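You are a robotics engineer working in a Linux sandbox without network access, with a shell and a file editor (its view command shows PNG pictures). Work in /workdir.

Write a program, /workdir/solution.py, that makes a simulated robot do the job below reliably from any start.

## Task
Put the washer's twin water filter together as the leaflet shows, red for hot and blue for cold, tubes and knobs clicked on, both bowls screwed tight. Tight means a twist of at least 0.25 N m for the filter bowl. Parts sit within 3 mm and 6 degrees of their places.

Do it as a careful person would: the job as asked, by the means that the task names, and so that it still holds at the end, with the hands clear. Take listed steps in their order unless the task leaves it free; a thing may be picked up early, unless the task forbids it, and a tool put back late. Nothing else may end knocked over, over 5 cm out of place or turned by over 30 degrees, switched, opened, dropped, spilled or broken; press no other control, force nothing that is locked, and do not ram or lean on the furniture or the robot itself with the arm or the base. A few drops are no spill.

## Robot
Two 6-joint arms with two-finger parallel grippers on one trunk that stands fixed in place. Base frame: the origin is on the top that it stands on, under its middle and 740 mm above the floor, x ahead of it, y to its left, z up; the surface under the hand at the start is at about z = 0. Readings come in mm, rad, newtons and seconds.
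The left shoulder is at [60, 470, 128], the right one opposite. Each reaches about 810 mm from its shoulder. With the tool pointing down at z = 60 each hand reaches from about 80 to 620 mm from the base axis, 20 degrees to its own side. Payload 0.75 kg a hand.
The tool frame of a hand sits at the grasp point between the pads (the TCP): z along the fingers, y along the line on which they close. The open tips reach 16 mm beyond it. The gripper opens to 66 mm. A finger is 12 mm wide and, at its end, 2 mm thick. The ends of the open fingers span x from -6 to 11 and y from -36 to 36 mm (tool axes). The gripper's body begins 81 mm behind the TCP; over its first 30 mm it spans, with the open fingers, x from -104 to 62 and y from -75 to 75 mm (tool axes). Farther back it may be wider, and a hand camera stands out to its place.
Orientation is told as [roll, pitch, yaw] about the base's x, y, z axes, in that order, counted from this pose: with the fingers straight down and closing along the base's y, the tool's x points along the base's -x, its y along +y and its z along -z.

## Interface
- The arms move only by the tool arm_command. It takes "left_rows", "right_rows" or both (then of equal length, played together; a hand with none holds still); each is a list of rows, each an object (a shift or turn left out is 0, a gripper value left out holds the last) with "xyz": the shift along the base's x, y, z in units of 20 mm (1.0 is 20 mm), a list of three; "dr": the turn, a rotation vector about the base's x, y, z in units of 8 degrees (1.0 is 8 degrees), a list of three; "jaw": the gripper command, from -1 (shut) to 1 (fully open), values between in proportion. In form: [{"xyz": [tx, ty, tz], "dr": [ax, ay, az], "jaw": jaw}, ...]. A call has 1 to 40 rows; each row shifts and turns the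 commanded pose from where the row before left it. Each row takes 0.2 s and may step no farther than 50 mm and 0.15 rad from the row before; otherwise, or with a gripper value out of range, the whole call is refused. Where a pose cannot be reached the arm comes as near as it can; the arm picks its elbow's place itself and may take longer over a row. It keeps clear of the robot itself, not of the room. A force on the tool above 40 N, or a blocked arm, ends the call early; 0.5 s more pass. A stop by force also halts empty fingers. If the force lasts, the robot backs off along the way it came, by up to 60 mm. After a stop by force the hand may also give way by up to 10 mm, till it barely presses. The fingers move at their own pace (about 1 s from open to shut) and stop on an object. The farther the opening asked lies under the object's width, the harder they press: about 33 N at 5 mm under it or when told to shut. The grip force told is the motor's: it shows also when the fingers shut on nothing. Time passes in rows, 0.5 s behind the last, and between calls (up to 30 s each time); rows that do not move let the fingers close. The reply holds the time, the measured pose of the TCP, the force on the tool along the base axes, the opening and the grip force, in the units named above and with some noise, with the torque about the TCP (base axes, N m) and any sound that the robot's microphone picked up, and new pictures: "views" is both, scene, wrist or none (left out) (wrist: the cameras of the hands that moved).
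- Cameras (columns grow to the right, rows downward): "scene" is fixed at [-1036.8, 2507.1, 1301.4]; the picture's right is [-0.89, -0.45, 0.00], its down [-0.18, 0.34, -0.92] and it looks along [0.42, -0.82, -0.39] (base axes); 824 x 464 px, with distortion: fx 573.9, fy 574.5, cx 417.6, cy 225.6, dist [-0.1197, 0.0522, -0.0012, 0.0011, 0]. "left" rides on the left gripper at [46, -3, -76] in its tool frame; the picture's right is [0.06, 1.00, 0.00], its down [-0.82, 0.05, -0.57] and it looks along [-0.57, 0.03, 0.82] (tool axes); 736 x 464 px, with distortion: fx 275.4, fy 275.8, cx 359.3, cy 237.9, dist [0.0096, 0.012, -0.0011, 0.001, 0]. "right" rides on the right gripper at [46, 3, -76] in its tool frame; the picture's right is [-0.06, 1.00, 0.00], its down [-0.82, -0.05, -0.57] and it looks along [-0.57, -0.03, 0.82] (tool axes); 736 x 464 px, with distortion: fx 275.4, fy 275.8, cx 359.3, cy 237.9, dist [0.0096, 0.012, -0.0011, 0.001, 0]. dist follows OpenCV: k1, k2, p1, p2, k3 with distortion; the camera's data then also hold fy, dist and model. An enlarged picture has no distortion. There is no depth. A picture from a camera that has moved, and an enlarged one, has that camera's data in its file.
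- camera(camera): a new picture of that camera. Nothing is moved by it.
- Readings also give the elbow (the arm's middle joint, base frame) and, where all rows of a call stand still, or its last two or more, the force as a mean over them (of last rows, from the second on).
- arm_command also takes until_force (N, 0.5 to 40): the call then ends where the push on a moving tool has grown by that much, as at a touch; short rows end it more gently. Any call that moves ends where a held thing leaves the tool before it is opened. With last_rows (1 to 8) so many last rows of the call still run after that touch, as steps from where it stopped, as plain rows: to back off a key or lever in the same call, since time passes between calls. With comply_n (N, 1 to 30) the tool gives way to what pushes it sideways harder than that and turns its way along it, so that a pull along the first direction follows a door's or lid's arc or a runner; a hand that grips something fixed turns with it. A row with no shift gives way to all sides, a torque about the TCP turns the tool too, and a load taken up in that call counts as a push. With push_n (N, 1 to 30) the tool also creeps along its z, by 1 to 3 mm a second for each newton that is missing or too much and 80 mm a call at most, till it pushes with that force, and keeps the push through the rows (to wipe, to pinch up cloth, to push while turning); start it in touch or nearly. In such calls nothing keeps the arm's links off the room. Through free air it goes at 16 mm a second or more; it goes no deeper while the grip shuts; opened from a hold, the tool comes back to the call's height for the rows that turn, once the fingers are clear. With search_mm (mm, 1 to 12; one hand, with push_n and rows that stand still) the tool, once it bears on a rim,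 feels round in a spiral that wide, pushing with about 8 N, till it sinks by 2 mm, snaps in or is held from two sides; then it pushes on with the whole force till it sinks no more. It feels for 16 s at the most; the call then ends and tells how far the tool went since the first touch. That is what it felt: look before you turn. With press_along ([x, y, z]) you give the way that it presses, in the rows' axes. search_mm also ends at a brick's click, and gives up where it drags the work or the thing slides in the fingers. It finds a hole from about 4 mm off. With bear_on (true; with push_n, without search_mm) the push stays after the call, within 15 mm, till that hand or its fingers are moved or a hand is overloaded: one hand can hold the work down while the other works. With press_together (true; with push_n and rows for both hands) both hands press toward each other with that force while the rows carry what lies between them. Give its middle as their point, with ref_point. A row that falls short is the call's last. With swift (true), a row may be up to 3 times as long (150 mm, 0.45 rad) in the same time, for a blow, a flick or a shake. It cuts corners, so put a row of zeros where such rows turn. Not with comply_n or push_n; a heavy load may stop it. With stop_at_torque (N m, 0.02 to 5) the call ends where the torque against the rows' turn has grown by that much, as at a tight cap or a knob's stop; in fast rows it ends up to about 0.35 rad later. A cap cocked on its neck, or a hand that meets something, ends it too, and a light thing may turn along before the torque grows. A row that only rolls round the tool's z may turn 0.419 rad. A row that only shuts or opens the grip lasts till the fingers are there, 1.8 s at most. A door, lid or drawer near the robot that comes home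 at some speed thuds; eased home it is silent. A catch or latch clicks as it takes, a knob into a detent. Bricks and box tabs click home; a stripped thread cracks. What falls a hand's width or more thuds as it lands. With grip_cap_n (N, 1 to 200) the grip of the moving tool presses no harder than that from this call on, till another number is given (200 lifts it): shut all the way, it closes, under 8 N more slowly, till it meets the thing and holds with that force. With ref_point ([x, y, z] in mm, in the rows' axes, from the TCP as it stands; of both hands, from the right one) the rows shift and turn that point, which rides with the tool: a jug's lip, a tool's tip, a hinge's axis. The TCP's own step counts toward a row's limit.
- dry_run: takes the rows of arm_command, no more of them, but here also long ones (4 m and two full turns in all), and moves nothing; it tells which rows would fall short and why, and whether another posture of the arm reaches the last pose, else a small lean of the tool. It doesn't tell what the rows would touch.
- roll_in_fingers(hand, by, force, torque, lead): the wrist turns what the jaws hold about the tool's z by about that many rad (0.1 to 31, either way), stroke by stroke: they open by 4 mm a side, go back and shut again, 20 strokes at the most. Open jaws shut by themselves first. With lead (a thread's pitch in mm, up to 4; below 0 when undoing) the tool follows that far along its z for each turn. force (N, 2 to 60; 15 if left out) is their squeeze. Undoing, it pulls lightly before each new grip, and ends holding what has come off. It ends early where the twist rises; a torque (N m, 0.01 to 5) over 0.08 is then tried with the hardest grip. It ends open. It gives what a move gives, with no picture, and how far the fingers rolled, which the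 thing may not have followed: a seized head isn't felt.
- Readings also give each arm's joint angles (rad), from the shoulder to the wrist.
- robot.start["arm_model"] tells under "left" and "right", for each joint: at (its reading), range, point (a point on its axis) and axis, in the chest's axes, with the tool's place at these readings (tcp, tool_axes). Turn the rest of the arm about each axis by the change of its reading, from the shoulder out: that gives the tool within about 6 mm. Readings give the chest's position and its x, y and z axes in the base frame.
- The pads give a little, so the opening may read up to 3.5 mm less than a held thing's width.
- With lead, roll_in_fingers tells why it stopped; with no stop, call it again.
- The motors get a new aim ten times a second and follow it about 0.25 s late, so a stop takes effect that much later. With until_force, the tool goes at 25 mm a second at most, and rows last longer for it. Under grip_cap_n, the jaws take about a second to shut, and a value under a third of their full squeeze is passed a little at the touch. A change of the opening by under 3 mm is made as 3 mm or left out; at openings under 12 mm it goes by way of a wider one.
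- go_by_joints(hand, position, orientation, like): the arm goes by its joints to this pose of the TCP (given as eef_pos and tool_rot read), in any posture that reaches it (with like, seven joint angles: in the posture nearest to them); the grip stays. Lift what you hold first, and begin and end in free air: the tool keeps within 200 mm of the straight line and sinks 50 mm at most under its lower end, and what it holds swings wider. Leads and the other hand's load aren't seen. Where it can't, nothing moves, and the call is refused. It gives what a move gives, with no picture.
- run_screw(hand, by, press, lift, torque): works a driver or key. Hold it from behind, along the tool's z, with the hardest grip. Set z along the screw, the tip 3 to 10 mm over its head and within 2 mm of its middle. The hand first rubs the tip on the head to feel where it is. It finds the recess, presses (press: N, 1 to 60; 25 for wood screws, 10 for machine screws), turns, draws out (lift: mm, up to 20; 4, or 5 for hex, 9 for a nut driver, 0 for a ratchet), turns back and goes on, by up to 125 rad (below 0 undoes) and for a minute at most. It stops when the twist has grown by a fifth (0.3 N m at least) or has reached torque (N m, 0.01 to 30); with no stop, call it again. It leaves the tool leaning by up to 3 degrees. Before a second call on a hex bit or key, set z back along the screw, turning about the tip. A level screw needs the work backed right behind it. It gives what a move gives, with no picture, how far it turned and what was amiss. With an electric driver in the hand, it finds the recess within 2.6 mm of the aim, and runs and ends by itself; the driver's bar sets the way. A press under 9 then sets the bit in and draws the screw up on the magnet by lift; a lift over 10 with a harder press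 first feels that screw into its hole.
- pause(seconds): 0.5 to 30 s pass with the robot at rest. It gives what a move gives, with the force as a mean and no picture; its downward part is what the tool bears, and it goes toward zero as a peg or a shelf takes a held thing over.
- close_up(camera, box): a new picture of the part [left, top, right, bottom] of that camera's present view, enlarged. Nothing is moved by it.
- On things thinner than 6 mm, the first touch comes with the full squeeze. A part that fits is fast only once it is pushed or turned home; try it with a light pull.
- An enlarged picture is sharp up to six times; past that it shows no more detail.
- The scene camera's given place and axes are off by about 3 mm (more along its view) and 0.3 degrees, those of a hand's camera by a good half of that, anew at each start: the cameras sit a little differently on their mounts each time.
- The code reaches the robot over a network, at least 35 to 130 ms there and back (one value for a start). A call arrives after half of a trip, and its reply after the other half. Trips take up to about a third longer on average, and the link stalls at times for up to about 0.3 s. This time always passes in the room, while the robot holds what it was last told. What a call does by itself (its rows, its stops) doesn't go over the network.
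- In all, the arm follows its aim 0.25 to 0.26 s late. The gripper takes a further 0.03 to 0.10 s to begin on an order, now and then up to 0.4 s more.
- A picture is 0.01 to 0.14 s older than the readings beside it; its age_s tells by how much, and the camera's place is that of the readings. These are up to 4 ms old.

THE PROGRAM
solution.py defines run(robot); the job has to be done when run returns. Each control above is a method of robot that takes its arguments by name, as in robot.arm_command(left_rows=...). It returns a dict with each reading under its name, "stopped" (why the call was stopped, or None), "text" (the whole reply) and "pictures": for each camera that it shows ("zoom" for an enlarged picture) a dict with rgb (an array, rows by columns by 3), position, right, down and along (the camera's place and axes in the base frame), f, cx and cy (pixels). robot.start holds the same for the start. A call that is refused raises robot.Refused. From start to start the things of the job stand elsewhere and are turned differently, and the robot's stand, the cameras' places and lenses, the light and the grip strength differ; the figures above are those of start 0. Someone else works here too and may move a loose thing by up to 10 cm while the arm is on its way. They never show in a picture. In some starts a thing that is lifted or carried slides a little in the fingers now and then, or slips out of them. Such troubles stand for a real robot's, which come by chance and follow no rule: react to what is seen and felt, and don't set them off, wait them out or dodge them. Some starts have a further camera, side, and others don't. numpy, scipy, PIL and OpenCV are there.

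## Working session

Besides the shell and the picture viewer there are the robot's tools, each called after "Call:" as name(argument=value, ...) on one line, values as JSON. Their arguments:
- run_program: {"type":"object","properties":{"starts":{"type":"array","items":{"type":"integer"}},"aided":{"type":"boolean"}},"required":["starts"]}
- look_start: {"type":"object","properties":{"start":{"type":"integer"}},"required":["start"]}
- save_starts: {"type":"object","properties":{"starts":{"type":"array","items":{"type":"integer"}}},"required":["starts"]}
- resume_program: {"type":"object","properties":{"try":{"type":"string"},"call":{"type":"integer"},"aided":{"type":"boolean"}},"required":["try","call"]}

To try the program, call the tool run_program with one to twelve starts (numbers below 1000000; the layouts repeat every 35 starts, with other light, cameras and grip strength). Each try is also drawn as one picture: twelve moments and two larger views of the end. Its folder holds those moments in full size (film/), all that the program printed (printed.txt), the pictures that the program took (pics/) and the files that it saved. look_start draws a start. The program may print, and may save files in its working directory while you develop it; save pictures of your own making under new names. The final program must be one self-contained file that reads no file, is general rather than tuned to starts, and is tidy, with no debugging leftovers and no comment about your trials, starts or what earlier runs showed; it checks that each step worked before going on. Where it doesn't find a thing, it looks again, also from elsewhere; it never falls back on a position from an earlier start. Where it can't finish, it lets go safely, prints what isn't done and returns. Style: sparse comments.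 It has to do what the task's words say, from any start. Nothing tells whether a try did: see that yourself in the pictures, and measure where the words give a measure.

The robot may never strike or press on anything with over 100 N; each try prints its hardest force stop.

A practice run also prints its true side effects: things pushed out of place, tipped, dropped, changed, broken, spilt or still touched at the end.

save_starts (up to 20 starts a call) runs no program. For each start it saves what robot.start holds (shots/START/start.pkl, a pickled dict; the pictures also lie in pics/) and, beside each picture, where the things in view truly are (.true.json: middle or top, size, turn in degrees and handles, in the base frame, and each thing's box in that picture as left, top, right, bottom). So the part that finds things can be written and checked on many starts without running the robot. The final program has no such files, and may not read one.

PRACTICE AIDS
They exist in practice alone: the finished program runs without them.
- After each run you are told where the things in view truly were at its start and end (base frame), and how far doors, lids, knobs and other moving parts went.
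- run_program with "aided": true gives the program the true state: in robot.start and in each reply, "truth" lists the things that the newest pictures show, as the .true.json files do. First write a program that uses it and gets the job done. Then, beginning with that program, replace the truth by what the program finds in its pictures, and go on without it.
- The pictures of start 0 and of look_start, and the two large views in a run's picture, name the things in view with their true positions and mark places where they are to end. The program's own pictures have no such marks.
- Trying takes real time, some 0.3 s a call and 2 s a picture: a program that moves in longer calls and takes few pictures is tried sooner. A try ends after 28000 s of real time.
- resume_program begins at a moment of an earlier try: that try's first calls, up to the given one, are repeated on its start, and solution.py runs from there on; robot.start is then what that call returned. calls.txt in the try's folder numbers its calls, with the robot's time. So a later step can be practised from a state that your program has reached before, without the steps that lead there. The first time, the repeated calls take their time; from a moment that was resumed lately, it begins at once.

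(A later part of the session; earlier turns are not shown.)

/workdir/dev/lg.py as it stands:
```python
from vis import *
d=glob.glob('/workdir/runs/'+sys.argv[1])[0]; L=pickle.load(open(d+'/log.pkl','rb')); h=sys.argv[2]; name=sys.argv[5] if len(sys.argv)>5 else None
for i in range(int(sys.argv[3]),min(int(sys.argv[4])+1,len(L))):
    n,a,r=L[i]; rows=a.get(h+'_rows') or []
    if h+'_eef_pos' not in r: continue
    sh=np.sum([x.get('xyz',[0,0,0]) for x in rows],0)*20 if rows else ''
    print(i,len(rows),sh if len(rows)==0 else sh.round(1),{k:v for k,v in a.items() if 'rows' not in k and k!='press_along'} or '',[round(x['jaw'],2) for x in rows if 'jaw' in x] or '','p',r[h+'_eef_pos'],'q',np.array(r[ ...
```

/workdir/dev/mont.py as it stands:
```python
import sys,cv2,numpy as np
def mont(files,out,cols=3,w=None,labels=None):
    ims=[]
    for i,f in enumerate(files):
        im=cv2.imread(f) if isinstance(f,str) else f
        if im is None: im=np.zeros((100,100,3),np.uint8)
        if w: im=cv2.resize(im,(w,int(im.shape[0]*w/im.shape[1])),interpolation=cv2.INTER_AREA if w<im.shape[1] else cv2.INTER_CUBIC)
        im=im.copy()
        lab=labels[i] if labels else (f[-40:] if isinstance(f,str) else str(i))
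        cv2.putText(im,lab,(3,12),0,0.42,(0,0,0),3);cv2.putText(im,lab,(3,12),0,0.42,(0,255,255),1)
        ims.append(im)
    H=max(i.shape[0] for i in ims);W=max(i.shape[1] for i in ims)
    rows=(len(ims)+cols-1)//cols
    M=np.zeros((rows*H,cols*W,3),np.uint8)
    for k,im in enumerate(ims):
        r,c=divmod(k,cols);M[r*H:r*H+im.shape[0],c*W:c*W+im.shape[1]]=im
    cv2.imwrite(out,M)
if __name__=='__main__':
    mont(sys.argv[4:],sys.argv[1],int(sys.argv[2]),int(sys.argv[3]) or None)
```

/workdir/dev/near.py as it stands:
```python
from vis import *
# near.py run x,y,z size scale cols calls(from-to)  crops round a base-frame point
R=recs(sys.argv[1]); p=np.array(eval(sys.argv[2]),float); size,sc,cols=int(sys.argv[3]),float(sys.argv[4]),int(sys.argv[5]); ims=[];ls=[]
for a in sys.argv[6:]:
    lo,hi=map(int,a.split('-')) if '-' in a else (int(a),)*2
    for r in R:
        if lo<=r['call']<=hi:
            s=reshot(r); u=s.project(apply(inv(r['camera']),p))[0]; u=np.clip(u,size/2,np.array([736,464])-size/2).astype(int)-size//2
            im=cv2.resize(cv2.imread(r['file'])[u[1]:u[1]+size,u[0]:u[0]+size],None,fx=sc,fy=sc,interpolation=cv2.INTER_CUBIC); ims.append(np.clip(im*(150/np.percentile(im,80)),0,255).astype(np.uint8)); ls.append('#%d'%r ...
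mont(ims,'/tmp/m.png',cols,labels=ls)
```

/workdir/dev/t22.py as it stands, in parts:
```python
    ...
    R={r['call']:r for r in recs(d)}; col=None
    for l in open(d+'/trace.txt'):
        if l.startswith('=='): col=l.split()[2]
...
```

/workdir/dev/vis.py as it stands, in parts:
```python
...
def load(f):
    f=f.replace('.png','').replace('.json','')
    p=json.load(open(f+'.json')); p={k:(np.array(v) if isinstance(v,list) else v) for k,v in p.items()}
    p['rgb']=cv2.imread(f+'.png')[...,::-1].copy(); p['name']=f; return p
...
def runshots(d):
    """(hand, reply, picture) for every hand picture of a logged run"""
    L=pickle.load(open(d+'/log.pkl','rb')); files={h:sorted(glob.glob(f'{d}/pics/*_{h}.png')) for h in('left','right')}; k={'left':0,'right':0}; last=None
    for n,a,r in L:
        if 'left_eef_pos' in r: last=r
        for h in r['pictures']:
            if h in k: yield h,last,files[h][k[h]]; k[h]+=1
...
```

```bash
cd /workdir && for f in runs/0*/trace.txt; do awk -v f=$f '/^== /{k=$2} /^PICK/{p=$2} /held thing left|has slipped|not in the fingers/ && /^!!/{print f,k,p,$2,$3,$4,$5,$6,$7,$8}' $f; done | sed 's/runs\///; s/\/trace.txt//' | grep -v "^038"; ls -d runs/0* | wc -l
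```

```text
023_start39 cartridge #145 foot #163 the red cartridge has slipped
023_start39 cartridge #145 foot #173 the red cartridge has slipped
023_start39 cartridge #145 foot #182 the red cartridge has slipped
023_start39 cartridge #145 foot #192 the red cartridge has slipped
023_start39 cartridge #145 foot #202 the red cartridge has slipped
023_start39 cartridge #145 foot #212 the red cartridge has slipped
024_start76 cartridge #171 foot #241 the red cartridge has slipped
024_start90 seal #135 foot #160 the seal has slipped 
024_start93 seal #37 follow #49 stopped in row 11 (left
024_start99 bowl #666 foot #681 the bowl has slipped 
030_start105 seal #37 follow #49 stopped in row 5 (left
030_start114 tube #275 foot #399 the tube has slipped 
030_start128 tube #264 foot #278 the tube has slipped 
030_start134 cartridge #184 follow #240 stopped in row 4 (right
030_start134 cartridge #184 follow #288 stopped in row 4 (right
030_start134 cartridge #184 follow #312 stopped in row 4 (right
032_start105 seal #160 pick #174 the seal is not in
032_start105 bowl #431 follow #441 stopped in row 6 (left
033_start144 seal #37 sight_load #50 the seal is not in
039_start105 seal #37 follow #55 stopped in row 23 (left
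039_start105 seal #70 follow #100 stopped in row 1 (left
039_start105 seal #179 follow #191 stopped in row 10 (right
039_start144 bowl #349 follow #359 stopped in row 4 (left
039_start144 bowl #393 follow #403 stopped in row 4 (left
039_start144 bowl #478 follow #489 stopped in row 29 (right
039_start93 bowl #352 follow #361 stopped in row 4 (left
040_start201 cartridge #382 follow #390 stopped in row 4 (right
040_start201 bowl #568 foot #580 the bowl has slipped 
040_start207 seal #37 take_up #95 the seal is not in
040_start207 seal #37 take_up #133 the seal is not in
040_start213 cartridge #279 pick #295 the red cartridge is not
040_start213 cartridge #365 follow #375 stopped in row 4 (left
040_start243 knob #673 sight_load #699 the red knob is not
124
```

```bash
cd /workdir/dev && python3 lg.py 040_start213 right 287 297 'red cart' | cut -c1-260; echo; python3 lg.py 040_start213 left 372 392 'blue cart' | cut -c1-260; echo;  python3 lg.py 040_start213 right 482 489 'blue cart' | cut -c1-260; python3 - <<'EOF'
import pickle
L=pickle.load(open('/workdir/runs/040_start213/log.pkl','rb'))
for i,(n,a,r) in enumerate(L):
    for t in r.get('truth') or []:
        if t['name']=='blue cartridge' and i>370 and r['pictures']: print(i,t['centre'],t['tilt'],r.get('clock'),end='; ')
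EOF
```

```text
287 1 [0 0 0] {'views': 'wrist'}  p [149.9, -331.8, 76.0] q [ 1.78 -0.34  2.66 -0.66  1.28  2.43] F [-1.9, -1.0, 2.0] w 65.5  [([220, -340, 19], 90)]
288 7 [ 34.4  -8.9 -43. ]   p [149.9, -331.9, 76.0] q [ 1.78 -0.33  2.66 -0.66  1.28  2.43] F [-1.2, 0.2, 2.5] w 65.5  
289 15 [ 41.6 -10.3 -50.9]   p [149.9, -332.0, 76.0] q [ 1.78 -0.33  2.66 -0.66  1.28  2.43] F [-0.8, -0.2, 1.9] w 65.5  
290 15 [ 41.8 -10.5 -51.7]   p [149.9, -332.0, 75.9] q [ 1.78 -0.33  2.66 -0.66  1.28  2.43] F [-0.6, -0.7, 1.5] w 65.5  
291 14 [ 41.5 -10.3 -51.6]   p [150.0, -332.1, 75.9] q [ 1.78 -0.33  2.66 -0.66  1.27  2.43] F [-1.6, 0.0, 2.5] w 65.5  
292 14 [ 41.6 -10.6 -51.4]   p [150.0, -332.2, 75.8] q [ 1.78 -0.33  2.66 -0.66  1.27  2.43] F [-0.8, -0.5, 1.0] w 65.5  
293 14 [ 41.6 -10.6 -51.4]   p [150.0, -332.2, 75.8] q [ 1.78 -0.33  2.66 -0.66  1.27  2.43] F [-1.0, -0.3, 1.6] w 65.5  
294 1 [0 0 0] {'grip_cap_n': 15} [-1.0] p [150.5, -332.4, 74.7] q [ 1.78 -0.33  2.66 -0.66  1.27  2.43] F [-0.2, 0.8, -0.9] w 0.0  
295 1 [0 0 0] {'grip_cap_n': 200} [0.45] p [150.6, -332.4, 74.6] q [ 1.78 -0.33  2.66 -0.66  1.27  2.43] F [0.4, -0.7, 1.1] w 48.3  
296 0    p [150.6, -332.4, 74.6] q [ 1.78 -0.33  2.66 -0.66  1.27  2.43] F [0.1, -1.4, 1.3] w 48.3  
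297 0  {'grip_cap_n': 200}  p [150.6, -332.4, 74.6] q [ 1.78 -0.33  2.66 -0.66  1.27  2.43] F [1.0, -0.9, 0.9] w 48.3  

372 3 [ -0.2  -1.  -10.2]   p [366.0, 394.1, 64.8] q [ 0.25 -0.02  2.17 -0.01  0.94 -0.03] F [1.7, -0.3, 2.6] w 66.0  
373 1 [1.2 1.6 0.1]   p [365.6, 395.2, 62.9] q [ 0.25 -0.01  2.17 -0.02  0.93 -0.04] F [-0.2, -0.7, 2.1] w 66.0  
374 1 [0 0 0] {'grip_cap_n': 15} [-1.0] p [366.0, 396.0, 62.6] q [ 0.25 -0.01  2.17 -0.02  0.93 -0.04] F [0.1, 0.3, 2.7] w 36.8  
375 4 [ 3.5 -0.5 56.1]   p [369.1, 395.7, 111.9] q [ 0.25 -0.09  2.08 -0.02  1.1  -0.04] F [1.4, -1.2, 1.0] w 16.5 stopped in row 4 (left hand): the held thing left the tool;  
376 4 [0 0 0]   p [369.2, 396.2, 111.9] q [ 0.25 -0.09  2.08 -0.03  1.09 -0.04] F [2.2, -0.3, 1.1] w 0.0  
377 6 [ 0.3  0.4 76.2]   p [369.1, 395.6, 180.0] q [ 0.25 -0.16  1.91 -0.02  1.33 -0.04] F [0.9, 0.4, -4.1] w 0.0  
378 1 [0 0 0] {'grip_cap_n': 200} [1.0] p [368.9, 395.7, 182.9] q [ 0.25 -0.16  1.9  -0.02  1.34 -0.04] F [-1.0, -0.5, -2.8] w 65.8  
379 0    p [369.0, 395.7, 183.2] q [ 0.25 -0.16  1.9  -0.02  1.34 -0.04] F [0.1, 0.3, -3.1] w 65.8  
380 0  {'grip_cap_n': 200}  p [369.1, 395.6, 183.4] q [ 0.25 -0.16  1.9  -0.02  1.34 -0.04] F [-0.5, 0.1, -2.8] w 65.8  
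381 0  {'grip_cap_n': 200}  p [369.3, 395.4, 183.6] q [ 0.25 -0.16  1.9  -0.02  1.34 -0.04] F [-0.1, 0.1, -2.3] w 65.8  
382 10 [-31.8 -91.6  19.1]   p [335.2, 306.1, 208.3] q [ 0.81  0.    1.72 -0.44  1.67 -0.68] F [-3.1, 3.4, -2.1] w 65.8  
383 1 [0 0 0] {'views': 'wrist'}  p [335.5, 306.1, 208.4] q [ 0.81  0.    1.72 -0.44  1.67 -0.68] F [-2.7, 4.0, -2.3] w 65.8  [([178, 609, 19], 90)]
384 5 [ 28.  123.5  24.3]   p [367.7, 427.3, 230.5] q [ 0.14 -0.2   1.78 -0.01  1.5  -1.32] F [5.2, -0.1, 2.8] w 65.8  
385 1 [0 0 0] {'views': 'wrist'}  p [367.5, 426.4, 230.9] q [ 0.14 -0.2   1.78 -0.01  1.5  -1.32] F [4.9, -1.5, 2.9] w 65.8  [([178, 609, 19], 90)]
386 10 [-119.5   -0.6  -34.8]   p [247.6, 426.5, 199.1] q [ 0.26 -0.91  2.43 -0.03  1.14 -0.  ] F [2.4, -0.4, 2.9] w 65.8  
387 1 [0 0 0] {'views': 'wrist'}  p [247.1, 426.3, 198.2] q [ 0.26 -0.91  2.43 -0.03  1.14 -0.  ] F [1.7, -1.3, 2.8] w 65.8  [([178, 609, 19], 90)]
388 10 [108.2 -57.9  28.2]   p [352.0, 370.7, 223.2] q [ 0.34 -0.18  1.79 -0.01  1.51  1.3 ] F [-3.7, 2.1, -3.8] w 65.8  
389 1 [0 0 0] {'views': 'wrist'}  p [352.2, 370.5, 223.4] q [ 0.34 -0.18  1.79 -0.01  1.51  1.3 ] F [-3.9, 1.5, -4.3] w 65.8  [([178, 609, 19], 90)]
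390 5 [ 27.3 123.1 -15. ]   p [379.2, 492.1, 210.1] q [-0.33 -0.01  1.72  0.43  1.67  0.64] F [-4.7, -1.6, -2.5] w 65.8  
391 1 [0 0 0] {'views': 'wrist'}  p [379.7, 491.2, 210.1] q [-0.33 -0.01  1.72  0.44  1.67  0.64] F [-3.9, -1.3, -2.6] w 65.8  [([178, 609, 19], 90)]
392 19 [ -46.  -185.3    4.4]   p [335.5, 305.9, 210.9] q [ 0.8  -0.01  1.72 -0.43  1.67 -0.7 ] F [4.0, -4.2, 2.1] w 65.8  

482 1 [0 0 0] {'views': 'wrist'}  p [352.1, -66.0, 208.5] q [ 1.13  0.63  0.77 -0.49  1.87 -0.95] F [-4.0, -7.8, -2.8] w 66.0  [([178, 609, 19], 90)]
483 15 [-131.7  -89.    14.6]   p [222.1, -152.4, 221.8] q [0.85 0.12 1.54 0.47 1.74 0.81] F [4.4, 4.8, 0.9] w 66.0  
484 1 [0 0 0] {'views': 'wrist'}  p [222.0, -152.7, 221.3] q [0.84 0.12 1.54 0.47 1.74 0.81] F [3.8, 4.2, 0.5] w 66.0  [([178, 609, 19], 90)]
485 4 [-123.1   22.8    8.7]   p [96.1, -128.5, 230.9] q [ 1.44 -0.07  1.64  0.04  1.55  1.35] F [0.0, 6.1, 2.7] w 66.0  
486 1 [0 0 0] {'views': 'wrist'}  p [97.1, -128.7, 230.8] q [ 1.44 -0.07  1.64  0.03  1.55  1.35] F [0.6, 5.9, 1.3] w 66.0  [([178, 609, 19], 90)]
487 10 [   6.4 -118.4  -35.7]   p [105.9, -250.0, 199.4] q [ 1.32 -0.75  2.35  0.06  1.1   0.04] F [1.2, -1.7, -2.8] w 66.0 stopped in row 10 (right hand): the arm was blocked (upper a 
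488 10 [ 51.5 110.8  27.2]   p [152.6, -137.8, 226.1] q [ 1.27 -0.05  1.63  0.05  1.56 -1.27] F [-1.5, -5.0, -3.3] w 66.0  
489 1 [0 0 0] {'views': 'wrist'}  p [153.6, -137.8, 225.8] q [ 1.26 -0.04  1.63  0.05  1.56 -1.27] F [-2.4, -5.2, -2.4] w 66.0  [([178, 609, 19], 90)]
383 [178.0, 609.0, 19.0] 90 613.8; 385 [178.0, 609.0, 19.0] 90 616.4; 387 [178.0, 609.0, 19.0] 90 620.1; 389 [178.0, 609.0, 19.0] 90 623.8; 391 [178.0, 609.0, 19.0] 90 626.3; 393 [178.0, 609.0, 19.0] 90 636.4; 395 [178.0, 609.0, 19.0] 90 638.8; 397 [178.0, 609.0, 19.0] 90 642.4; 399 [178.0, 609.0, 19.0] 90 646.1; 401 [178.0, 609.0, 19.0] 90 648.6; 403 [178.0, 609.0, 19.0] 90 660.2; 405 [178.0, 609.0, 19.0] 90 662.6; 407 [178.0, 609.0, 19.0] 90 665.8; 409 [178.0, 609.0, 19.0] 90 670.1; 411 [178.0, 609.0, 19.0] 90 672.5; 413 [178.0, 609.0, 19.0] 90 676.0; 415 [178.0, 609.0, 19.0] 90 678.4; 418 [178.0, 609.0, 19.0] 90 685.0; 420 [178.0, 609.0, 19.0] 90 687.3; 422 [178.0, 609.0, 19.0] 90 690.5; 424 [178.0, 609.0, 19.0] 90 694.8; 426 [178.0, 609.0, 19.0] 90 697.1; 428 [178.0, 609.0, 19.0] 90 700.6; 430 [178.0, 609.0, 19.0] 90 703.0; 433 [178.0, 609.0, 19.0] 90 714.1; 435 [178.0, 609.0, 19.0] 90 716.5; 437 [178.0, 609.0, 19.0] 90 720.1; 439 [178.0, 609.0, 19.0] 90 723.6; 441 [178.0, 609.0, 19.0] 90 726.2; 443 [178.0, 609.0, 19.0] 90 738.4; 445 [178.0, 609.0, 19.0] 90 741.1; 447 [178.0, 609.0, 19.0] 90 744.6; 449 [178.0, 609.0, 19.0] 90 748.2; 451 [178.0, 609.0, 19.0] 90 751.6; 453 [178.0, 609.0, 19.0] 90 762.4; 455 [178.0, 609.0, 19.0] 90 764.8; 457 [178.0, 609.0, 19.0] 90 768.6; 459 [178.0, 609.0, 19.0] 90 772.3; 461 [178.0, 609.0, 19.0] 90 774.8; 463 [178.0, 609.0, 19.0] 90 787.8; 465 [178.0, 609.0, 19.0] 90 791.1; 467 [178.0, 609.0, 19.0] 90 794.7; 469 [178.0, 609.0, 19.0] 90 798.3; 471 [178.0, 609.0, 19.0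] 90 800.9; 474 [178.0, 609.0, 19.0] 90 811.7; 476 [178.0, 609.0, 19.0] 90 814.2; 478 [178.0, 609.0, 19.0] 90 817.8; 480 [178.0, 609.0, 19.0] 90 821.5; 482 [178.0, 609.0, 19.0] 90 824.1; 484 [178.0, 609.0, 19.0] 90 834.5; 486 [178.0, 609.0, 19.0] 90 837.0; 489 [178.0, 609.0, 19.0] 90 843.8; 491 [178.0, 609.0, 19.0] 90 847.0; 493 [178.0, 609.0, 19.0] 90 859.1; 495 [178.0, 609.0, 19.0] 90 861.6; 497 [178.0, 609.0, 19.0] 90 865.1; 499 [178.0, 609.0, 19.0] 90 868.9; 501 [178.0, 609.0, 19.0] 90 871.5; 503 [178.0, 609.0, 19.0] 90 881.2; 505 [178.0, 609.0, 19.0] 90 883.9; 507 [178.0, 609.0, 19.0] 90 887.5; 509 [178.0, 609.0, 19.0] 90 891.2; 511 [178.0, 609.0, 19.0] 90 894.6; 514 [178.0, 609.0, 19.0] 90 907.7; 516 [178.0, 609.0, 19.0] 90 910.9; 518 [178.0, 609.0, 19.0] 90 914.9; 520 [178.0, 609.0, 19.0] 90 917.5; 522 [178.0, 609.0, 19.0] 90 919.9; 524 [178.0, 609.0, 19.0] 90 924.2; 526 [178.0, 609.0, 19.0] 90 927.0; 528 [178.0, 609.0, 19.0] 90 929.7; 530 [178.0, 609.0, 19.0] 90 934.4; 533 [178.0, 609.0, 19.0] 90 940.2; 535 [178.0, 609.0, 19.0] 90 943.3; 537 [178.0, 609.0, 19.0] 90 947.1; 539 [178.0, 609.0, 19.0] 90 949.4; 541 [178.0, 609.0, 19.0] 90 951.8; 543 [178.0, 609.0, 19.0] 90 956.2; 545 [178.0, 609.0, 19.0] 90 958.9; 547 [178.0, 609.0, 19.0] 90 961.6; 549 [178.0, 609.0, 19.0] 90 966.3; 558 [178.0, 609.0, 19.0] 90 982.3; 560 [178.0, 609.0, 19.0] 90 984.9; 562 [178.0, 609.0, 19.0] 90 988.5; 564 [178.0, 609.0, 19.0] 90 992.2; 566 [178.0, 609.0, 19.0] 90 994.7; 568 [178.0, 609.0, 19.0] 90 1004.5; 570 [178.0, 609.0, 19.0] 90 1007.0; 572 [178.0, 609.0, 19.0] 90 1010.7; 574 [178.0, 609.0, 19.0] 90 1014.4; 576 [178.0, 609.0, 19.0] 90 1016.9; 578 [178.0, 609.0, 19.0] 90 1027.1; 580 [178.0, 609.0, 19.0] 90 1029.4; 582 [178.0, 609.0, 19.0] 90 1032.5; 584 [178.0, 609.0, 19.0] 90 1036.9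; 586 [178.0, 609.0, 19.0] 90 1039.2; 588 [178.0, 609.0, 19.0] 90 1042.8; 590 [178.0, 609.0, 19.0] 90 1045.1; 593 [178.0, 609.0, 19.0] 90 1051.9; 595 [178.0, 609.0, 19.0] 90 1054.2; 597 [178.0, 609.0, 19.0] 90 1057.4; 599 [178.0, 609.0, 19.0] 90 1061.8; 601 [178.0, 609.0, 19.0] 90 1064.1; 603 [178.0, 609.0, 19.0] 90 1067.7; 605 [178.0, 609.0, 19.0] 90 1070.0; 608 [178.0, 609.0, 19.0] 90 1080.4; 610 [178.0, 609.0, 19.0] 90 1083.0; 612 [178.0, 609.0, 19.0] 90 1086.7; 614 [178.0, 609.0, 19.0] 90 1090.2; 616 [178.0, 609.0, 19.0] 90 1092.7; 618 [178.0, 609.0, 19.0] 90 1102.7; 620 [178.0, 609.0, 19.0] 90 1105.3; 622 [178.0, 609.0, 19.0] 90 1108.9; 624 [178.0, 609.0, 19.0] 90 1112.5; 626 [178.0, 609.0, 19.0] 90 1115.8; 628 [178.0, 609.0, 19.0] 90 1124.2; 630 [178.0, 609.0, 19.0] 90 1126.7; 632 [178.0, 609.0, 19.0] 90 1130.3; 634 [178.0, 609.0, 19.0] 90 1133.9; 636 [178.0, 609.0, 19.0] 90 1136.5; 638 [178.0, 609.0, 19.0] 90 1147.6; 640 [178.0, 609.0, 19.0] 90 1151.0; 642 [178.0, 609.0, 19.0] 90 1154.6; 644 [178.0, 609.0, 19.0] 90 1158.3; 646 [178.0, 609.0, 19.0] 90 1160.9; 649 [178.0, 609.0, 19.0] 90 1169.2; 651 [178.0, 609.0, 19.0] 90 1171.5; 653 [178.0, 609.0, 19.0] 90 1175.2; 655 [178.0, 609.0, 19.0] 90 1179.0; 657 [178.0, 609.0, 19.0] 90 1181.7; 659 [178.0, 609.0, 19.0] 90 1189.6; 661 [178.0, 609.0, 19.0] 90 1191.9; 664 [178.0, 609.0, 19.0] 90 1198.7; 666 [178.0, 609.0, 19.0] 90 1201.9; 668 [178.0, 609.0, 19.0] 90 1212.9; 670 [178.0, 609.0, 19.0] 90 1215.4; 672 [178.0, 609.0, 19.0] 90 1219.0; 674 [178.0, 609.0, 19.0] 90 1222.7; 676 [178.0, 609.0, 19.0] 90 1225.2; 678 [178.0, 609.0, 19.0] 90 1232.9; 680 [178.0, 609.0, 19.0] 90 1235.5; 682 [178.0, 609.0, 19.0] 90 1239.3; 684 [178.0, 609.0, 19.0] 90 1242.8; 686 [178.0, 609.0, 19.0] 90 1246.4; 689 [178.0, 609.0, 19.0] 90 1256.4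; 691 [178.0, 609.0, 19.0] 90 1259.5; 693 [178.0, 609.0, 19.0] 90 1263.5; 695 [178.0, 609.0, 19.0] 90 1265.8; 697 [178.0, 609.0, 19.0] 90 1268.2; 699 [178.0, 609.0, 19.0] 90 1272.8; 701 [178.0, 609.0, 19.0] 90 1275.4; 703 [178.0, 609.0, 19.0] 90 1278.1; 705 [178.0, 609.0, 19.0] 90 1282.6; 708 [178.0, 609.0, 19.0] 90 1288.4; 710 [178.0, 609.0, 19.0] 90 1291.5; 712 [178.0, 609.0, 19.0] 90 1295.5; 714 [178.0, 609.0, 19.0] 90 1298.0; 716 [178.0, 609.0, 19.0] 90 1300.3; 718 [178.0, 609.0, 19.0] 90 1304.7; 720 [178.0, 609.0, 19.0] 90 1307.3; 722 [178.0, 609.0, 19.0] 90 1310.0; 724 [178.0, 609.0, 19.0] 90 1314.6; 
```

```bash
cd /workdir/dev && python3 - <<'EOF'
import pickle
L=pickle.load(open('/workdir/runs/040_start213/log.pkl','rb'))
for i in (286,288,487,662):
    print(i,[l for l in L[i][2]['text'].split('\n') if not l.startswith(('left','chest','truth','right_f','right_w','right_g'))])
EOF
python3 near.py 040_start213 178,609,19 300 1 3 383-391; ls ../runs/040_start213/film | head -20
```

```text
286 ['clock: 439.8', 'right_eef_pos: [149.9, -331.7, 76.1]', 'right_tool_rot: [0.031, -0.721, -0.314]', 'right_joint angles: [1.784, -0.335, 0.0, 2.656, -0.658, 1.276, 2.431]', 'right_elbow: [68.9, -511.1, 430.9]', "right hand out of reach, approached as far as the arm can: row 1 (row 1: the arm would meet the robot's body; short by 7.0 mm and 0.0 rad)", "right joints allow a turn about the tool's z of: [0.524, -2.443]"]
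288 ['clock: 441.8', 'right_eef_pos: [149.9, -331.9, 76.0]', 'right_tool_rot: [0.031, -0.721, -0.314]', 'right_joint angles: [1.784, -0.333, 0.0, 2.658, -0.658, 1.276, 2.431]', 'right_elbow: [68.9, -511.1, 430.9]', "right hand out of reach, approached as far as the arm can: row 1 (row 1: the arm would meet the robot's body; short by 4.0 mm and 0.0 rad)", "right joints allow a turn about the tool's z of: [0.524, -2.443]"]
487 ['clock: 840.1', 'right_eef_pos: [105.9, -250.0, 199.4]', 'right_tool_rot: [0.085, -0.433, 1.246]', 'right_joint angles: [1.316, -0.747, 0.0, 2.346, 0.063, 1.105, 0.035]', 'right_elbow: [20.0, -624.9, 389.0]', "right joints allow a turn about the tool's z of: [2.967, -2.967]", 'the right upper arm leant on something, up to 32 N', 'stops so far: 1', 'stopped in row 10 (right hand): the arm was blocked (upper arm on something outside); the commanded pose is now the measured one']
662 ['clock: 1195.1', 'right_eef_pos: [101.8, -246.9, 201.9]', 'right_tool_rot: [0.071, -0.438, 1.274]', 'right_joint angles: [1.354, -0.74, 0.0, 2.335, 0.042, 1.105, 0.054]', 'right_elbow: [26.0, -625.0, 389.9]', "right joints allow a turn about the tool's z of: [2.967, -3.142]", 'the right upper arm leant on something, up to 40 N', 'hardest press of base, trunk or arm so far: 40 N', 'stops so far: 2', 'stopped in row 10 (right hand): the arm was blocked (upper arm on something outside); the commanded pose is now the measured one']
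00_0s.png
01_38s.png
02_96s.png
03_152s.png
04_214s.png
05_297s.png
06_434s.png
07_614s.png
08_809s.png
09_1006s.png
10_1189s.png
11_1321s.png
```

View /workdir/runs/040_start213/film.png

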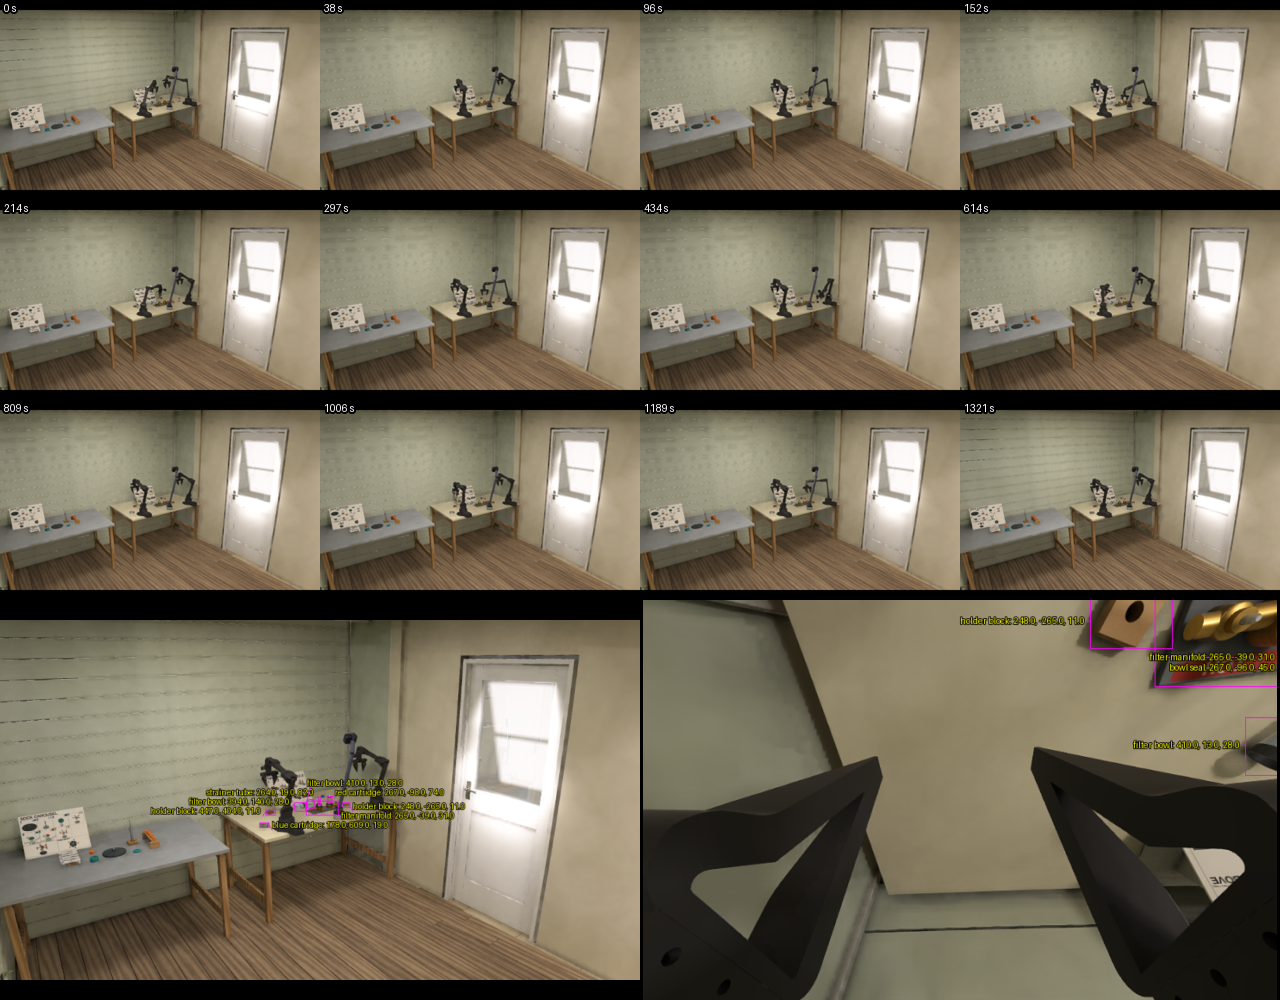

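View /tmp/m.png

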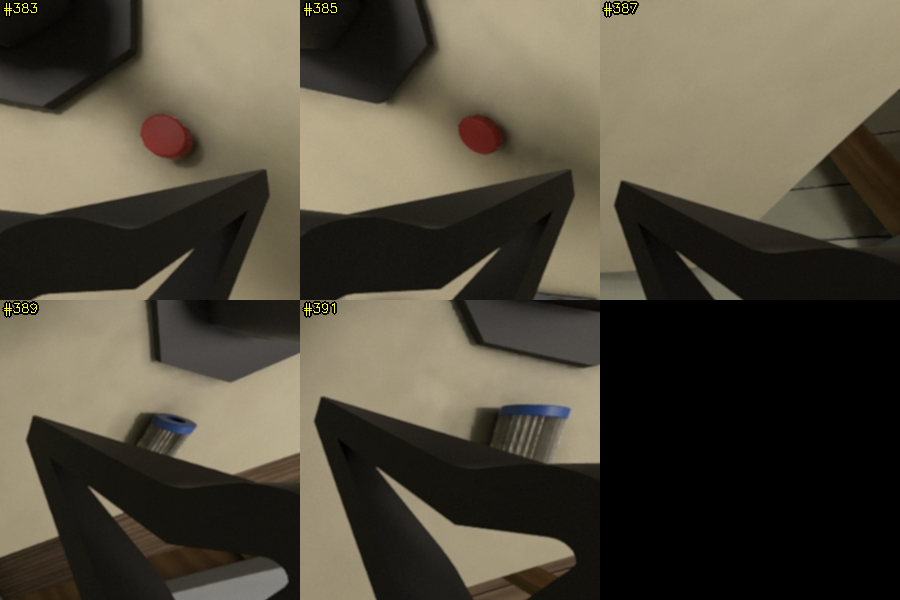

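```bash
cd /workdir/dev && cat > t27.py <<'EOF'
from vis import *
import re
ext={}; short=[]
for d in sorted(glob.glob('/workdir/runs/0[234]*')):
    if not os.path.exists(d+'/log.pkl'): continue
    L=pickle.load(open(d+'/log.pkl','rb')); s=int(d.split('start')[1])%35
    for i,(n,a,r) in enumerate(L):
        if 'left_elbow' not in r: continue
        e=ext.setdefault(s,[0,0,999,0,0,0])
        e[0]=max(e[0],r['left_elbow'][1]); e[1]=min(e[1],r['right_elbow'][1]); e[2]=min(e[2],r['left_elbow'][0],r['right_elbow'][0]); e[3]=max(e[3],r['left_eef_pos'][1]); e[4]=min(e[4],r['right_eef_pos'][1]); e[5]=max(e[5],r['left_eef_pos'][0],r['right_eef_pos'][0])
        for l in r['text'].split('\n'):
            if 'out of reach' in l:
                h=l.split()[0]; m=re.findall(r'\(row \d+: ([^;]*); short by ([\d.]+) mm and ([\d.]+)',l)
                short.append((os.path.basename(d),i,h,np.array(r[h+'_joint angles'])[[0,1,3,4,5,6]],r[h+'_eef_pos'],m[:1] or l[-90:]))
            if 'leant' in l or 'blocked' in l: print(os.path.basename(d),i,l[:110])
for s in sorted(ext): print(s,np.round(ext[s]).astype(int),end=' | ')
print(len(short)); last=None
for x in short:
    if last is None or x[0]!=last[0] or x[1]-last[1]>6: print(*x)
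    last=x
EOF
python3 t27.py 2>&1 | cut -c1-2200 | head -70
```

```text
023_start39 220 stopped in row 23 (right hand): the arm was blocked; the commanded pose is now the measured one
030_start114 306 stopped in row 2 (left hand): the arm was blocked; the commanded pose is now the measured one
030_start114 368 stopped in row 2 (left hand): the arm was blocked; the commanded pose is now the measured one
040_start213 487 the right upper arm leant on something, up to 32 N
040_start213 487 stopped in row 10 (right hand): the arm was blocked (upper arm on something outside); the commanded pose is no
040_start213 488 the right upper arm leant on something, up to 4 N
040_start213 662 the right upper arm leant on something, up to 40 N
040_start213 662 stopped in row 10 (right hand): the arm was blocked (upper arm on something outside); the commanded pose is no
040_start213 663 the right upper arm leant on something, up to 10 N
0 [ 541 -570  -60  563 -555  464] | 1 [ 518 -519  -18  546 -553  529] | 2 [ 540 -518  -77  554 -548  502] | 3 [ 653 -650 -161  558 -559  579] | 4 [ 603 -516 -109  563 -548  514] | 5 [ 595 -517    1  656 -563  450] | 6 [ 556 -516  -23  549 -548  487] | 7 [ 517 -522  -23  559 -546  500] | 8 [ 518 -532   -7  553 -551  468] | 9 [ 603 -517  -73  559 -550  494] | 10 [ 521 -534  -58  542 -553  519] | 11 [ 548 -568 -140  551 -553  540] | 13 [ 518 -516    2  558 -562  378] | 14 [ 611 -601  -54  553 -559  551] | 15 [ 678 -649 -122  549 -560  476] | 18 [ 516 -509    3  550 -560  377] | 19 [ 518 -518    2  571 -547  550] | 20 [ 519 -516    1  565 -557  552] | 21 [ 568 -521   -6  546 -555  447] | 22 [ 548 -563  -25  560 -557  516] | 23 [ 693 -531  -98  560 -555  552] | 24 [ 546 -532  -59  560 -558  396] | 26 [ 633 -535  -60  543 -559  514] | 27 [ 655 -662 -125  558 -550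  474] | 28 [ 526 -523    3  556 -558  459] | 29 [ 544 -518   -3  551 -555  479] | 30 [ 571 -513  -23  562 -552  439] | 31 [ 514 -514    2  553 -558  366] | 32 [ 698 -531  -34  545 -554  458] | 33 [ 540 -622  -63  566 -570  524] | 49
023_start36 472 right [ 1.13  0.26  1.76 -0.01  1.08 -0.35] [237.9, -97.1, 72.1] [("the arm can't take that pose from this posture", '0.0', '0.052')]
023_start39 175 right [1.01 0.93 0.23 0.45 1.72 2.29] [305.4, 78.3, 207.1] [('the arm is stretched', '8.0', '0.035')]
023_start39 184 right [1.   0.92 0.23 0.46 1.72 2.29] [305.8, 77.1, 211.4] [('the arm is stretched', '8.0', '0.035')]
023_start39 200 right [1.07 0.94 0.18 0.24 1.99 1.13] [287.5, 35.5, 191.4] [('the arm is stretched', '3.0', '0.035')]
023_start39 210 right [1.07 0.95 0.1  0.23 2.02 1.1 ] [286.6, 34.4, 203.9] [('the arm is stretched', '3.0', '0.087')]
024_start98 107 left [ 1.59  0.62  1.44 -0.69  1.72 -0.47] [176.9, 75.9, 75.4] [("the arm can't take that pose from this posture", '0.0', '0.07')]
024_start98 117 left [ 1.61  0.52  1.58 -0.6   1.72 -0.52] [157.8, 115.1, 83.8] [("the arm would meet the robot's body", '12.0', '0.017')]
024_start98 139 left [ 1.61  0.51  1.58 -0.6   1.72 -0.52] [157.9, 114.5, 85.1] [("the arm would meet the robot's body", '12.0', '0.017')]
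024_start98 161 left [ 1.61  0.51  1.59 -0.6   1.72 -0.52] [157.6, 115.7, 83.0] [("the arm would meet the robot's body", '9.0', '0.017')]
024_start99 149 right [ 1.11  0.64  1.07  0.    1.36 -0.77] [297.3, 12.6, 89.4] [("the arm can't take that pose from this posture", '0.0', '0.052')]
030_start105 41 left [ 0.07 -0.54  2.6  -0.04  1.11 -1.46] [215.0, 465.0, 74.6] [("the arm would meet the robot's body", '10.0', '0.017')]
030_start128 144 left [ 0.95  0.53  1.27 -0.01  1.28  0.03] [358.0, 58.4, 89.5] [("the arm can't take that pose from this posture", '0.0', '0.052')]
032_start105 41 left [ 0.06 -0.55  2.61 -0.02  1.11  1.52] [214.4, 464.3, 74.4] [("the arm would meet the robot's body", '10.0', '0.017')]
032_start128 154 left [ 0.95  0.52  1.27 -0.02  1.27  0.12] [358.8, 57.6, 91.1] [("the arm can't take that pose from this posture", '0.0', '0.052')]
033_start141 218 right [1.18 0.43 1.44 0.   1.2  0.25] [242.7, -22.9, 91.1] [("the arm can't take that pose from this posture", '0.0', '0.052')]
033_start148 256 right [1.08 0.58 1.18 0.14 1.1  2.57] [303.9, 39.4, 98.6] [("the arm can't take that pose from this posture", '0.0', '0.052')]
033_start151 217 right [1.31 0.58 1.15 0.02 1.37 1.57] [192.0, 30.0, 97.6] [("the arm can't take that pose from this posture", '0.0', '0.052')]
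039_start105 41 left [ 0.06 -0.55  2.61 -0.02  1.11  1.56] [214.0, 465.0, 74.2] [("the arm would meet the robot's body", '10.0', '0.017')]
039_start186 243 right [1.31 0.57 1.16 0.   1.37 1.51] [192.2, 29.5, 101.6] [("the arm can't take that pose from this posture", '0.0', '0.052')]
040_start213 282 right [ 1.78 -0.34  2.65 -0.66  1.28  2.43] [149.7, -331.3, 76.5] [("the arm would meet the robot's body", '6.0', '0.017')]
040_start219 174 right [ 1.1   0.58  1.21 -0.06  1.04  0.24] [325.6, 30.8, 89.8] [("the arm can't take that pose from this posture", '0.0', '0.052')]
```

```bash
cd /workdir && F='^(==|!!|RECOVER|PICK|SET| hunt| update| take_over| inspect| push_home| take_up|  SOUND| load|DROP| sight|  foot)'; grep -E "$F" runs/040_start201/trace.txt | cut -c1-170 | sed -n '/PICK #568/,/PICK #6/p' | head -14;  grep -E "$F" runs/040_start201/trace.txt | cut -c1-170 | sed -n '/DROP #783/,$p' | head -6; echo; grep -E "$F" runs/040_start219/trace.txt | cut -c1-170 | sed -n '/DROP #579/,$p' | head -6; echo; grep -E "$F" runs/040_start243/trace.txt | cut -c1-170 | sed -n '/== knob/,$p' | head -32; cd dev; python3 near.py 040_start201 329,-92,21 140 2.2 3 784-800; cp /tmp/m.png /tmp/m1.png; python3 near.py 040_start219 257,301,11 100 2 5 580-596
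```

```text
PICK #568 bowl left [460. 283.  44.] tilt 2 grip 0
 update #570 1 cbo:0.62 missing []
 sight #570 bowl 0.71/185 [459.26 283.83  44.43] T[462 276  46]/0
 sight #572 bowl 0.74/184 [458.75 283.53  43.69] T[462 276  46]/0
 load #578 0.86/154 [-1.21  0.11 34.55] [ 0.01 -0.   -1.  ] w 54.6
!! foot #580 the bowl has slipped
RECOVER #580
 update #594 5  missing []
== bowl red #594 t988
 load #595 0.93/157 [-0.76  0.09 38.07] [-0.  0. -1.] w 54.6
  foot #597 [ -2.49  -1.88 157.91] l 0.34 m 0.91/249 chi 3 [-56.8  -2.7 203.4] R[-55.6  -3.  204. ]/1
  foot #599 [  0.19   1.62 135.87] l 0.38 m 0.93/245 chi 1 [-59.4   0.9 181.4] R[-58.8   0.2 182. ]/1
  foot #602 [  0.28   0.73 113.59] l 0.33 m 0.89/218 chi 1 [-58.8   0.5 159.1] R[-57.9  -0.1 160. ]/1
  foot #609 [ 0.39 -0.   67.16] l 0.33 m 0.92/193 chi 1 [-57.5   0.1 112.7] R[-56.9  -0.4 113. ]/1
DROP #783 blue knob [ 302. -116.  138.]
!! travel #783 drop
RECOVER #783
 update #800 5 cbl:0.86 cbl:1.00 missing []
== knob blue #800 t1324
!! fetch #800 no knob within reach

DROP #579 red knob [295. 246. 141.]
!! travel #579 drop
RECOVER #579
 update #596 5 cbl:0.91 ckn:0.88 missing []
== knob red #596 t973
!! fetch #596 no knob within reach

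== knob red #673 t1116
PICK #673 red knob left [439. 194.  11.] tilt 0 grip 0
 update #675 1 ckn:0.97 missing []
 sight #675 red knob 0.95/66 [440.25 194.39  10.6 ] T[446 183  11]/0
 sight #677 red knob 1.00/66 [440.68 193.9   11.74] T[446 183  11]/0
 load #682 1.00/39 [ 1.45 -0.   14.61] [ 0.03 -0.   -1.  ] w 34.5
!! travel #682 no free way
RECOVER #682
  SOUND #691 ['heard: thud']
DROP #692 red knob [402. 152. 203.]
!! travel #692 drop
 update #698 4 cbl:0.76 missing []
== knob red #698 t1154
!! sight_load #699 the red knob is not in the fingers
RECOVER #699
 update #715 5 cbl:0.70 cbl:1.00 missing []
== knob red #715 t1178
PICK #715 red knob left [328. 357.  11.] tilt 0 grip 0
 update #717 1 ckn:0.85 missing []
 sight #717 red knob 0.85/66 [325.01 357.9    9.5 ] T[335 350  11]/0
 sight #719 red knob 0.88/66 [324.25 357.93  10.43] T[335 350  11]/0
 load #724 0.97/39 [ 0.06 -0.   12.42] [ 0.03 -0.   -1.  ] w 34.8
  foot #726 [ -4.7   17.62 138.17] l 0.87 m 0.79/248 chi 6 [-110.2   -0.8  148.7] R[-109.5   -0.9  148. ]/2
  foot #728 [-1.14  2.94 66.88] l 0.90 m 0.67/160 chi 2 [-125.     0.2   77.4] R[-124.7    0.4   77. ]/2
  foot #737 [ 0.41  1.77 58.77] l 0.84 m 0.66/159 chi 1 [-126.4   -0.8   69.3] R[-126.2   -1.3   69. ]/2
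  foot #746 [-0.17 -0.3  60.16] l 0.87 m 0.64/156 chi 1 [-128.1    0.3   70.7] R[-127.9    0.3   70. ]/3
  foot #749 [ 0.28 -1.15 48.63] l 0.96 m 0.69/149 chi 1 [-129.4    0.1   59.1] R[-129.1   -0.4   58. ]/1
  SOUND #751 ['heard: snap']
 inspect #756 knob 0.88/66 high 0.6 R[-127.9    0.3   57. ]/0
== knob blue #759 t1237
PICK #759 blue knob right [ 473. -364.   11.] tilt 0 grip 0
 update #762 1 ckn:0.94 missing []
```

View /tmp/m1.png

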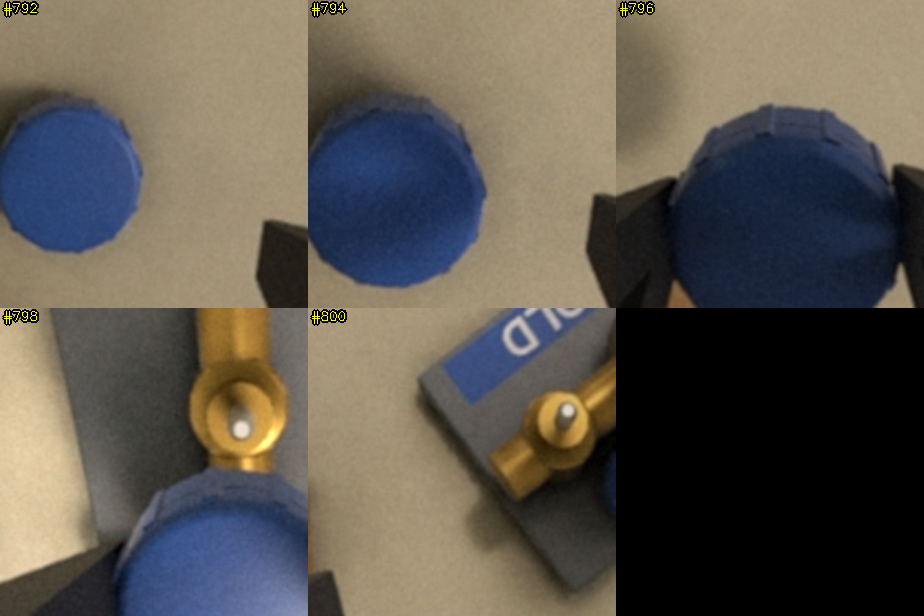

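View /tmp/m.png

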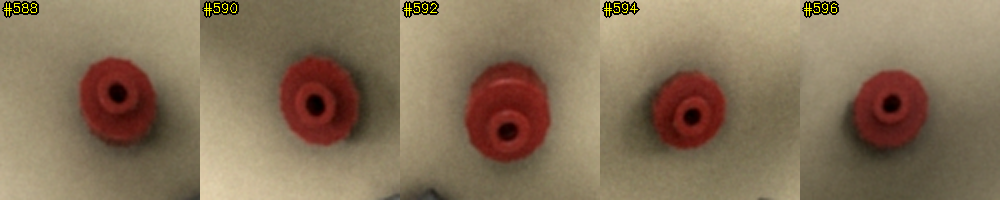

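```bash
cd /workdir/dev && ls ../runs/040_start201/pics | tail -3; sed -i "s#sorted(glob.glob(f'{d}/pics/\*_{h}.png'))#sorted(glob.glob(f'{d}/pics/*_{h}.png'),key=lambda f:int(os.path.basename(f).split('_')[0]))#g" vis.py && python3 near.py 040_start201 329,-92,21 140 2 3 784-800; cat fake.py; cat t26.py | head -30; cat drops.py
```

```text
989_right.png
998_right.json
998_right.png
from vis import *
import vis,time
class R0:
    def __init__(s,n): s.start=pickle.load(open(f'/workdir/shots/{n}/start.pkl','rb'))
def bench(n):
    b=Bench(R0(n)); tr=truths([],n); t=[t for t in tr if 'manifold' in t['name']][0]
    b.loose=[x for x in map(true_thing,tr) if x]; b.calibration.place_manifold(frame(rot(Z*t['yaw']*DEG),flat(t['centre']))); b.found_manifold=True
    for t in tr:
        if t['name']=='leaflet': b.leaflet=[Box(frame(rot(Z*t['yaw']*DEG),flat(t['centre']))@frame(p=(0,-96.5,0))@LEAFLET_FACE@frame(p=(0,145,153)),np.array([216,150,158]))]
    return b
if __name__=='__main__':
  for n in map(int,sys.argv[1:]):
    b=bench(n); P=Planner(b); t0=time.time(); o=[]
    for k,c in STEPS:
            s=k.name[0]+':'
            for it in range(4):
                ts=[t for t in b.loose if t.kind is k and t.colour in(None,c)]
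                if not ts: s+='?'; break
                seat=(b.manifold@seat_of(k,c))[:3,3]; oth=(b.manifold@seat_of(k,'blue'))[:3,3]
                th=min(ts,key=lambda t:norm(t.centre-seat)-norm(t.centre-oth)); p=P.fetch(th,c)
                if p is None: s+='NONE'; break
                q=p.final and p.hand.arm.solve(shifted(b.manifold,Z*(k.entry+10-k.seat))@p.place@p.grip); s+='' if q is False or q[2]>.9 else '[%.2f]'%q[2]; s+='%s%d%s(%d)'%(p.hand.name[0].upper(),round(angle(p.grip[:3,2],-Z)/DEG),'' if p.final else '>' if p.place[2,2]>.9 else '_',p.cost)
                if p.final: b.loose.remove(th); break
                th.pose=p.place
            b.fitted.append((k,c)); o.append(s)
    print(n,' '.join(o),'%.0fs'%(time.time()-t0),flush=True)
from drops import *
for c in cases('038*'):
    if c['kind']!='knob': continue
    w=world_of(c); V=views_of(c); tc=np.array(c['true']['centre'],float); LOG.clear()
    F=w.candidates(V,c['colour'],[(KNOB,c['colour'])])
    print(c['name'],'z%d/%d'%(tc[2],c['true']['tilt']),' '.join('%.2f: %s/%d'%(s,(t.centre-tc).round(),angle(t.axis,Z)/DEG) for s,t in F),[(l[3],round(l[4],2)) for l in LOG][:3])
from vis import *
def cases(pat='038*'):
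    out=[]
    for d in sorted(glob.glob('/workdir/runs/'+pat)):
        if not os.path.exists(d+'/cases.pkl'): continue
        R={r['call']:r for r in recs(d)}
        for c in pickle.load(open(d+'/cases.pkl','rb')):
            c['recs']=[R[k] for k in c['calls']]; c['name']=d.split('start')[-1]+':%d'%c['calls'][0] if c['calls'] else '?'
            if c.get('true') and c['true']['centre'][2]>0 and c['calls']: out.append(c)
    return out
def views_of(c):
    return [View(reshot(r),cam,[(Solid if n=='Solid' else Box)(*x) for n,x in rob]) for r,cam,rob in zip(c['recs'],c['cameras'],c['robot'])]
def world_of(c):
    w=World(); d=c['state']; w.calibration.place_manifold(c['M']); w.found_manifold=True
    w.loose=[Thing(KINDS[t[0]],t[1],t[2]) for t in d['loose']]; w.fitted=[(KINDS[k],x) for k,x in d['fitted']]; w.leaflet=[Box(*x) for x in d['leaflet']]
    for t,x in zip(w.loose,d['loose']):
        if x[3] is not None: t.block=w.loose[x[3]]
    w.emptied=[t for t in w.loose if t.kind is BLOCK and not any(o.block is t for o in w.loose)]
    return w
def cropat(v,p,half=55,sc=2,items=()):
    u=v.shot.project(apply(inv(v.camera),p))[0]; u=np.clip(u,half,np.array([736,464])-half).astype(int)
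    im=overlay(v.shot,items,sc,False,150); return im[(u[1]-half)*sc:(u[1]+half)*sc,(u[0]-half)*sc:(u[0]+half)*sc]
if __name__=='__main__':
    ims=[];ls=[]
    for c in cases():
        t=c['true']
        if c['kind'] in sys.argv[1:] and not (c['kind']=='seal' and t['centre'][2]<6):
            V=views_of(c)
            for v in (V*3)[:3]: ims.append(cropat(v,np.array(t['centre'],float),50)); ls.append('%s z%d/%d'%(c['name'],t['centre'][2],t['tilt']))
    mont(ims,'/tmp/m.png',9,labels=ls); print(len(ims)//3)
```

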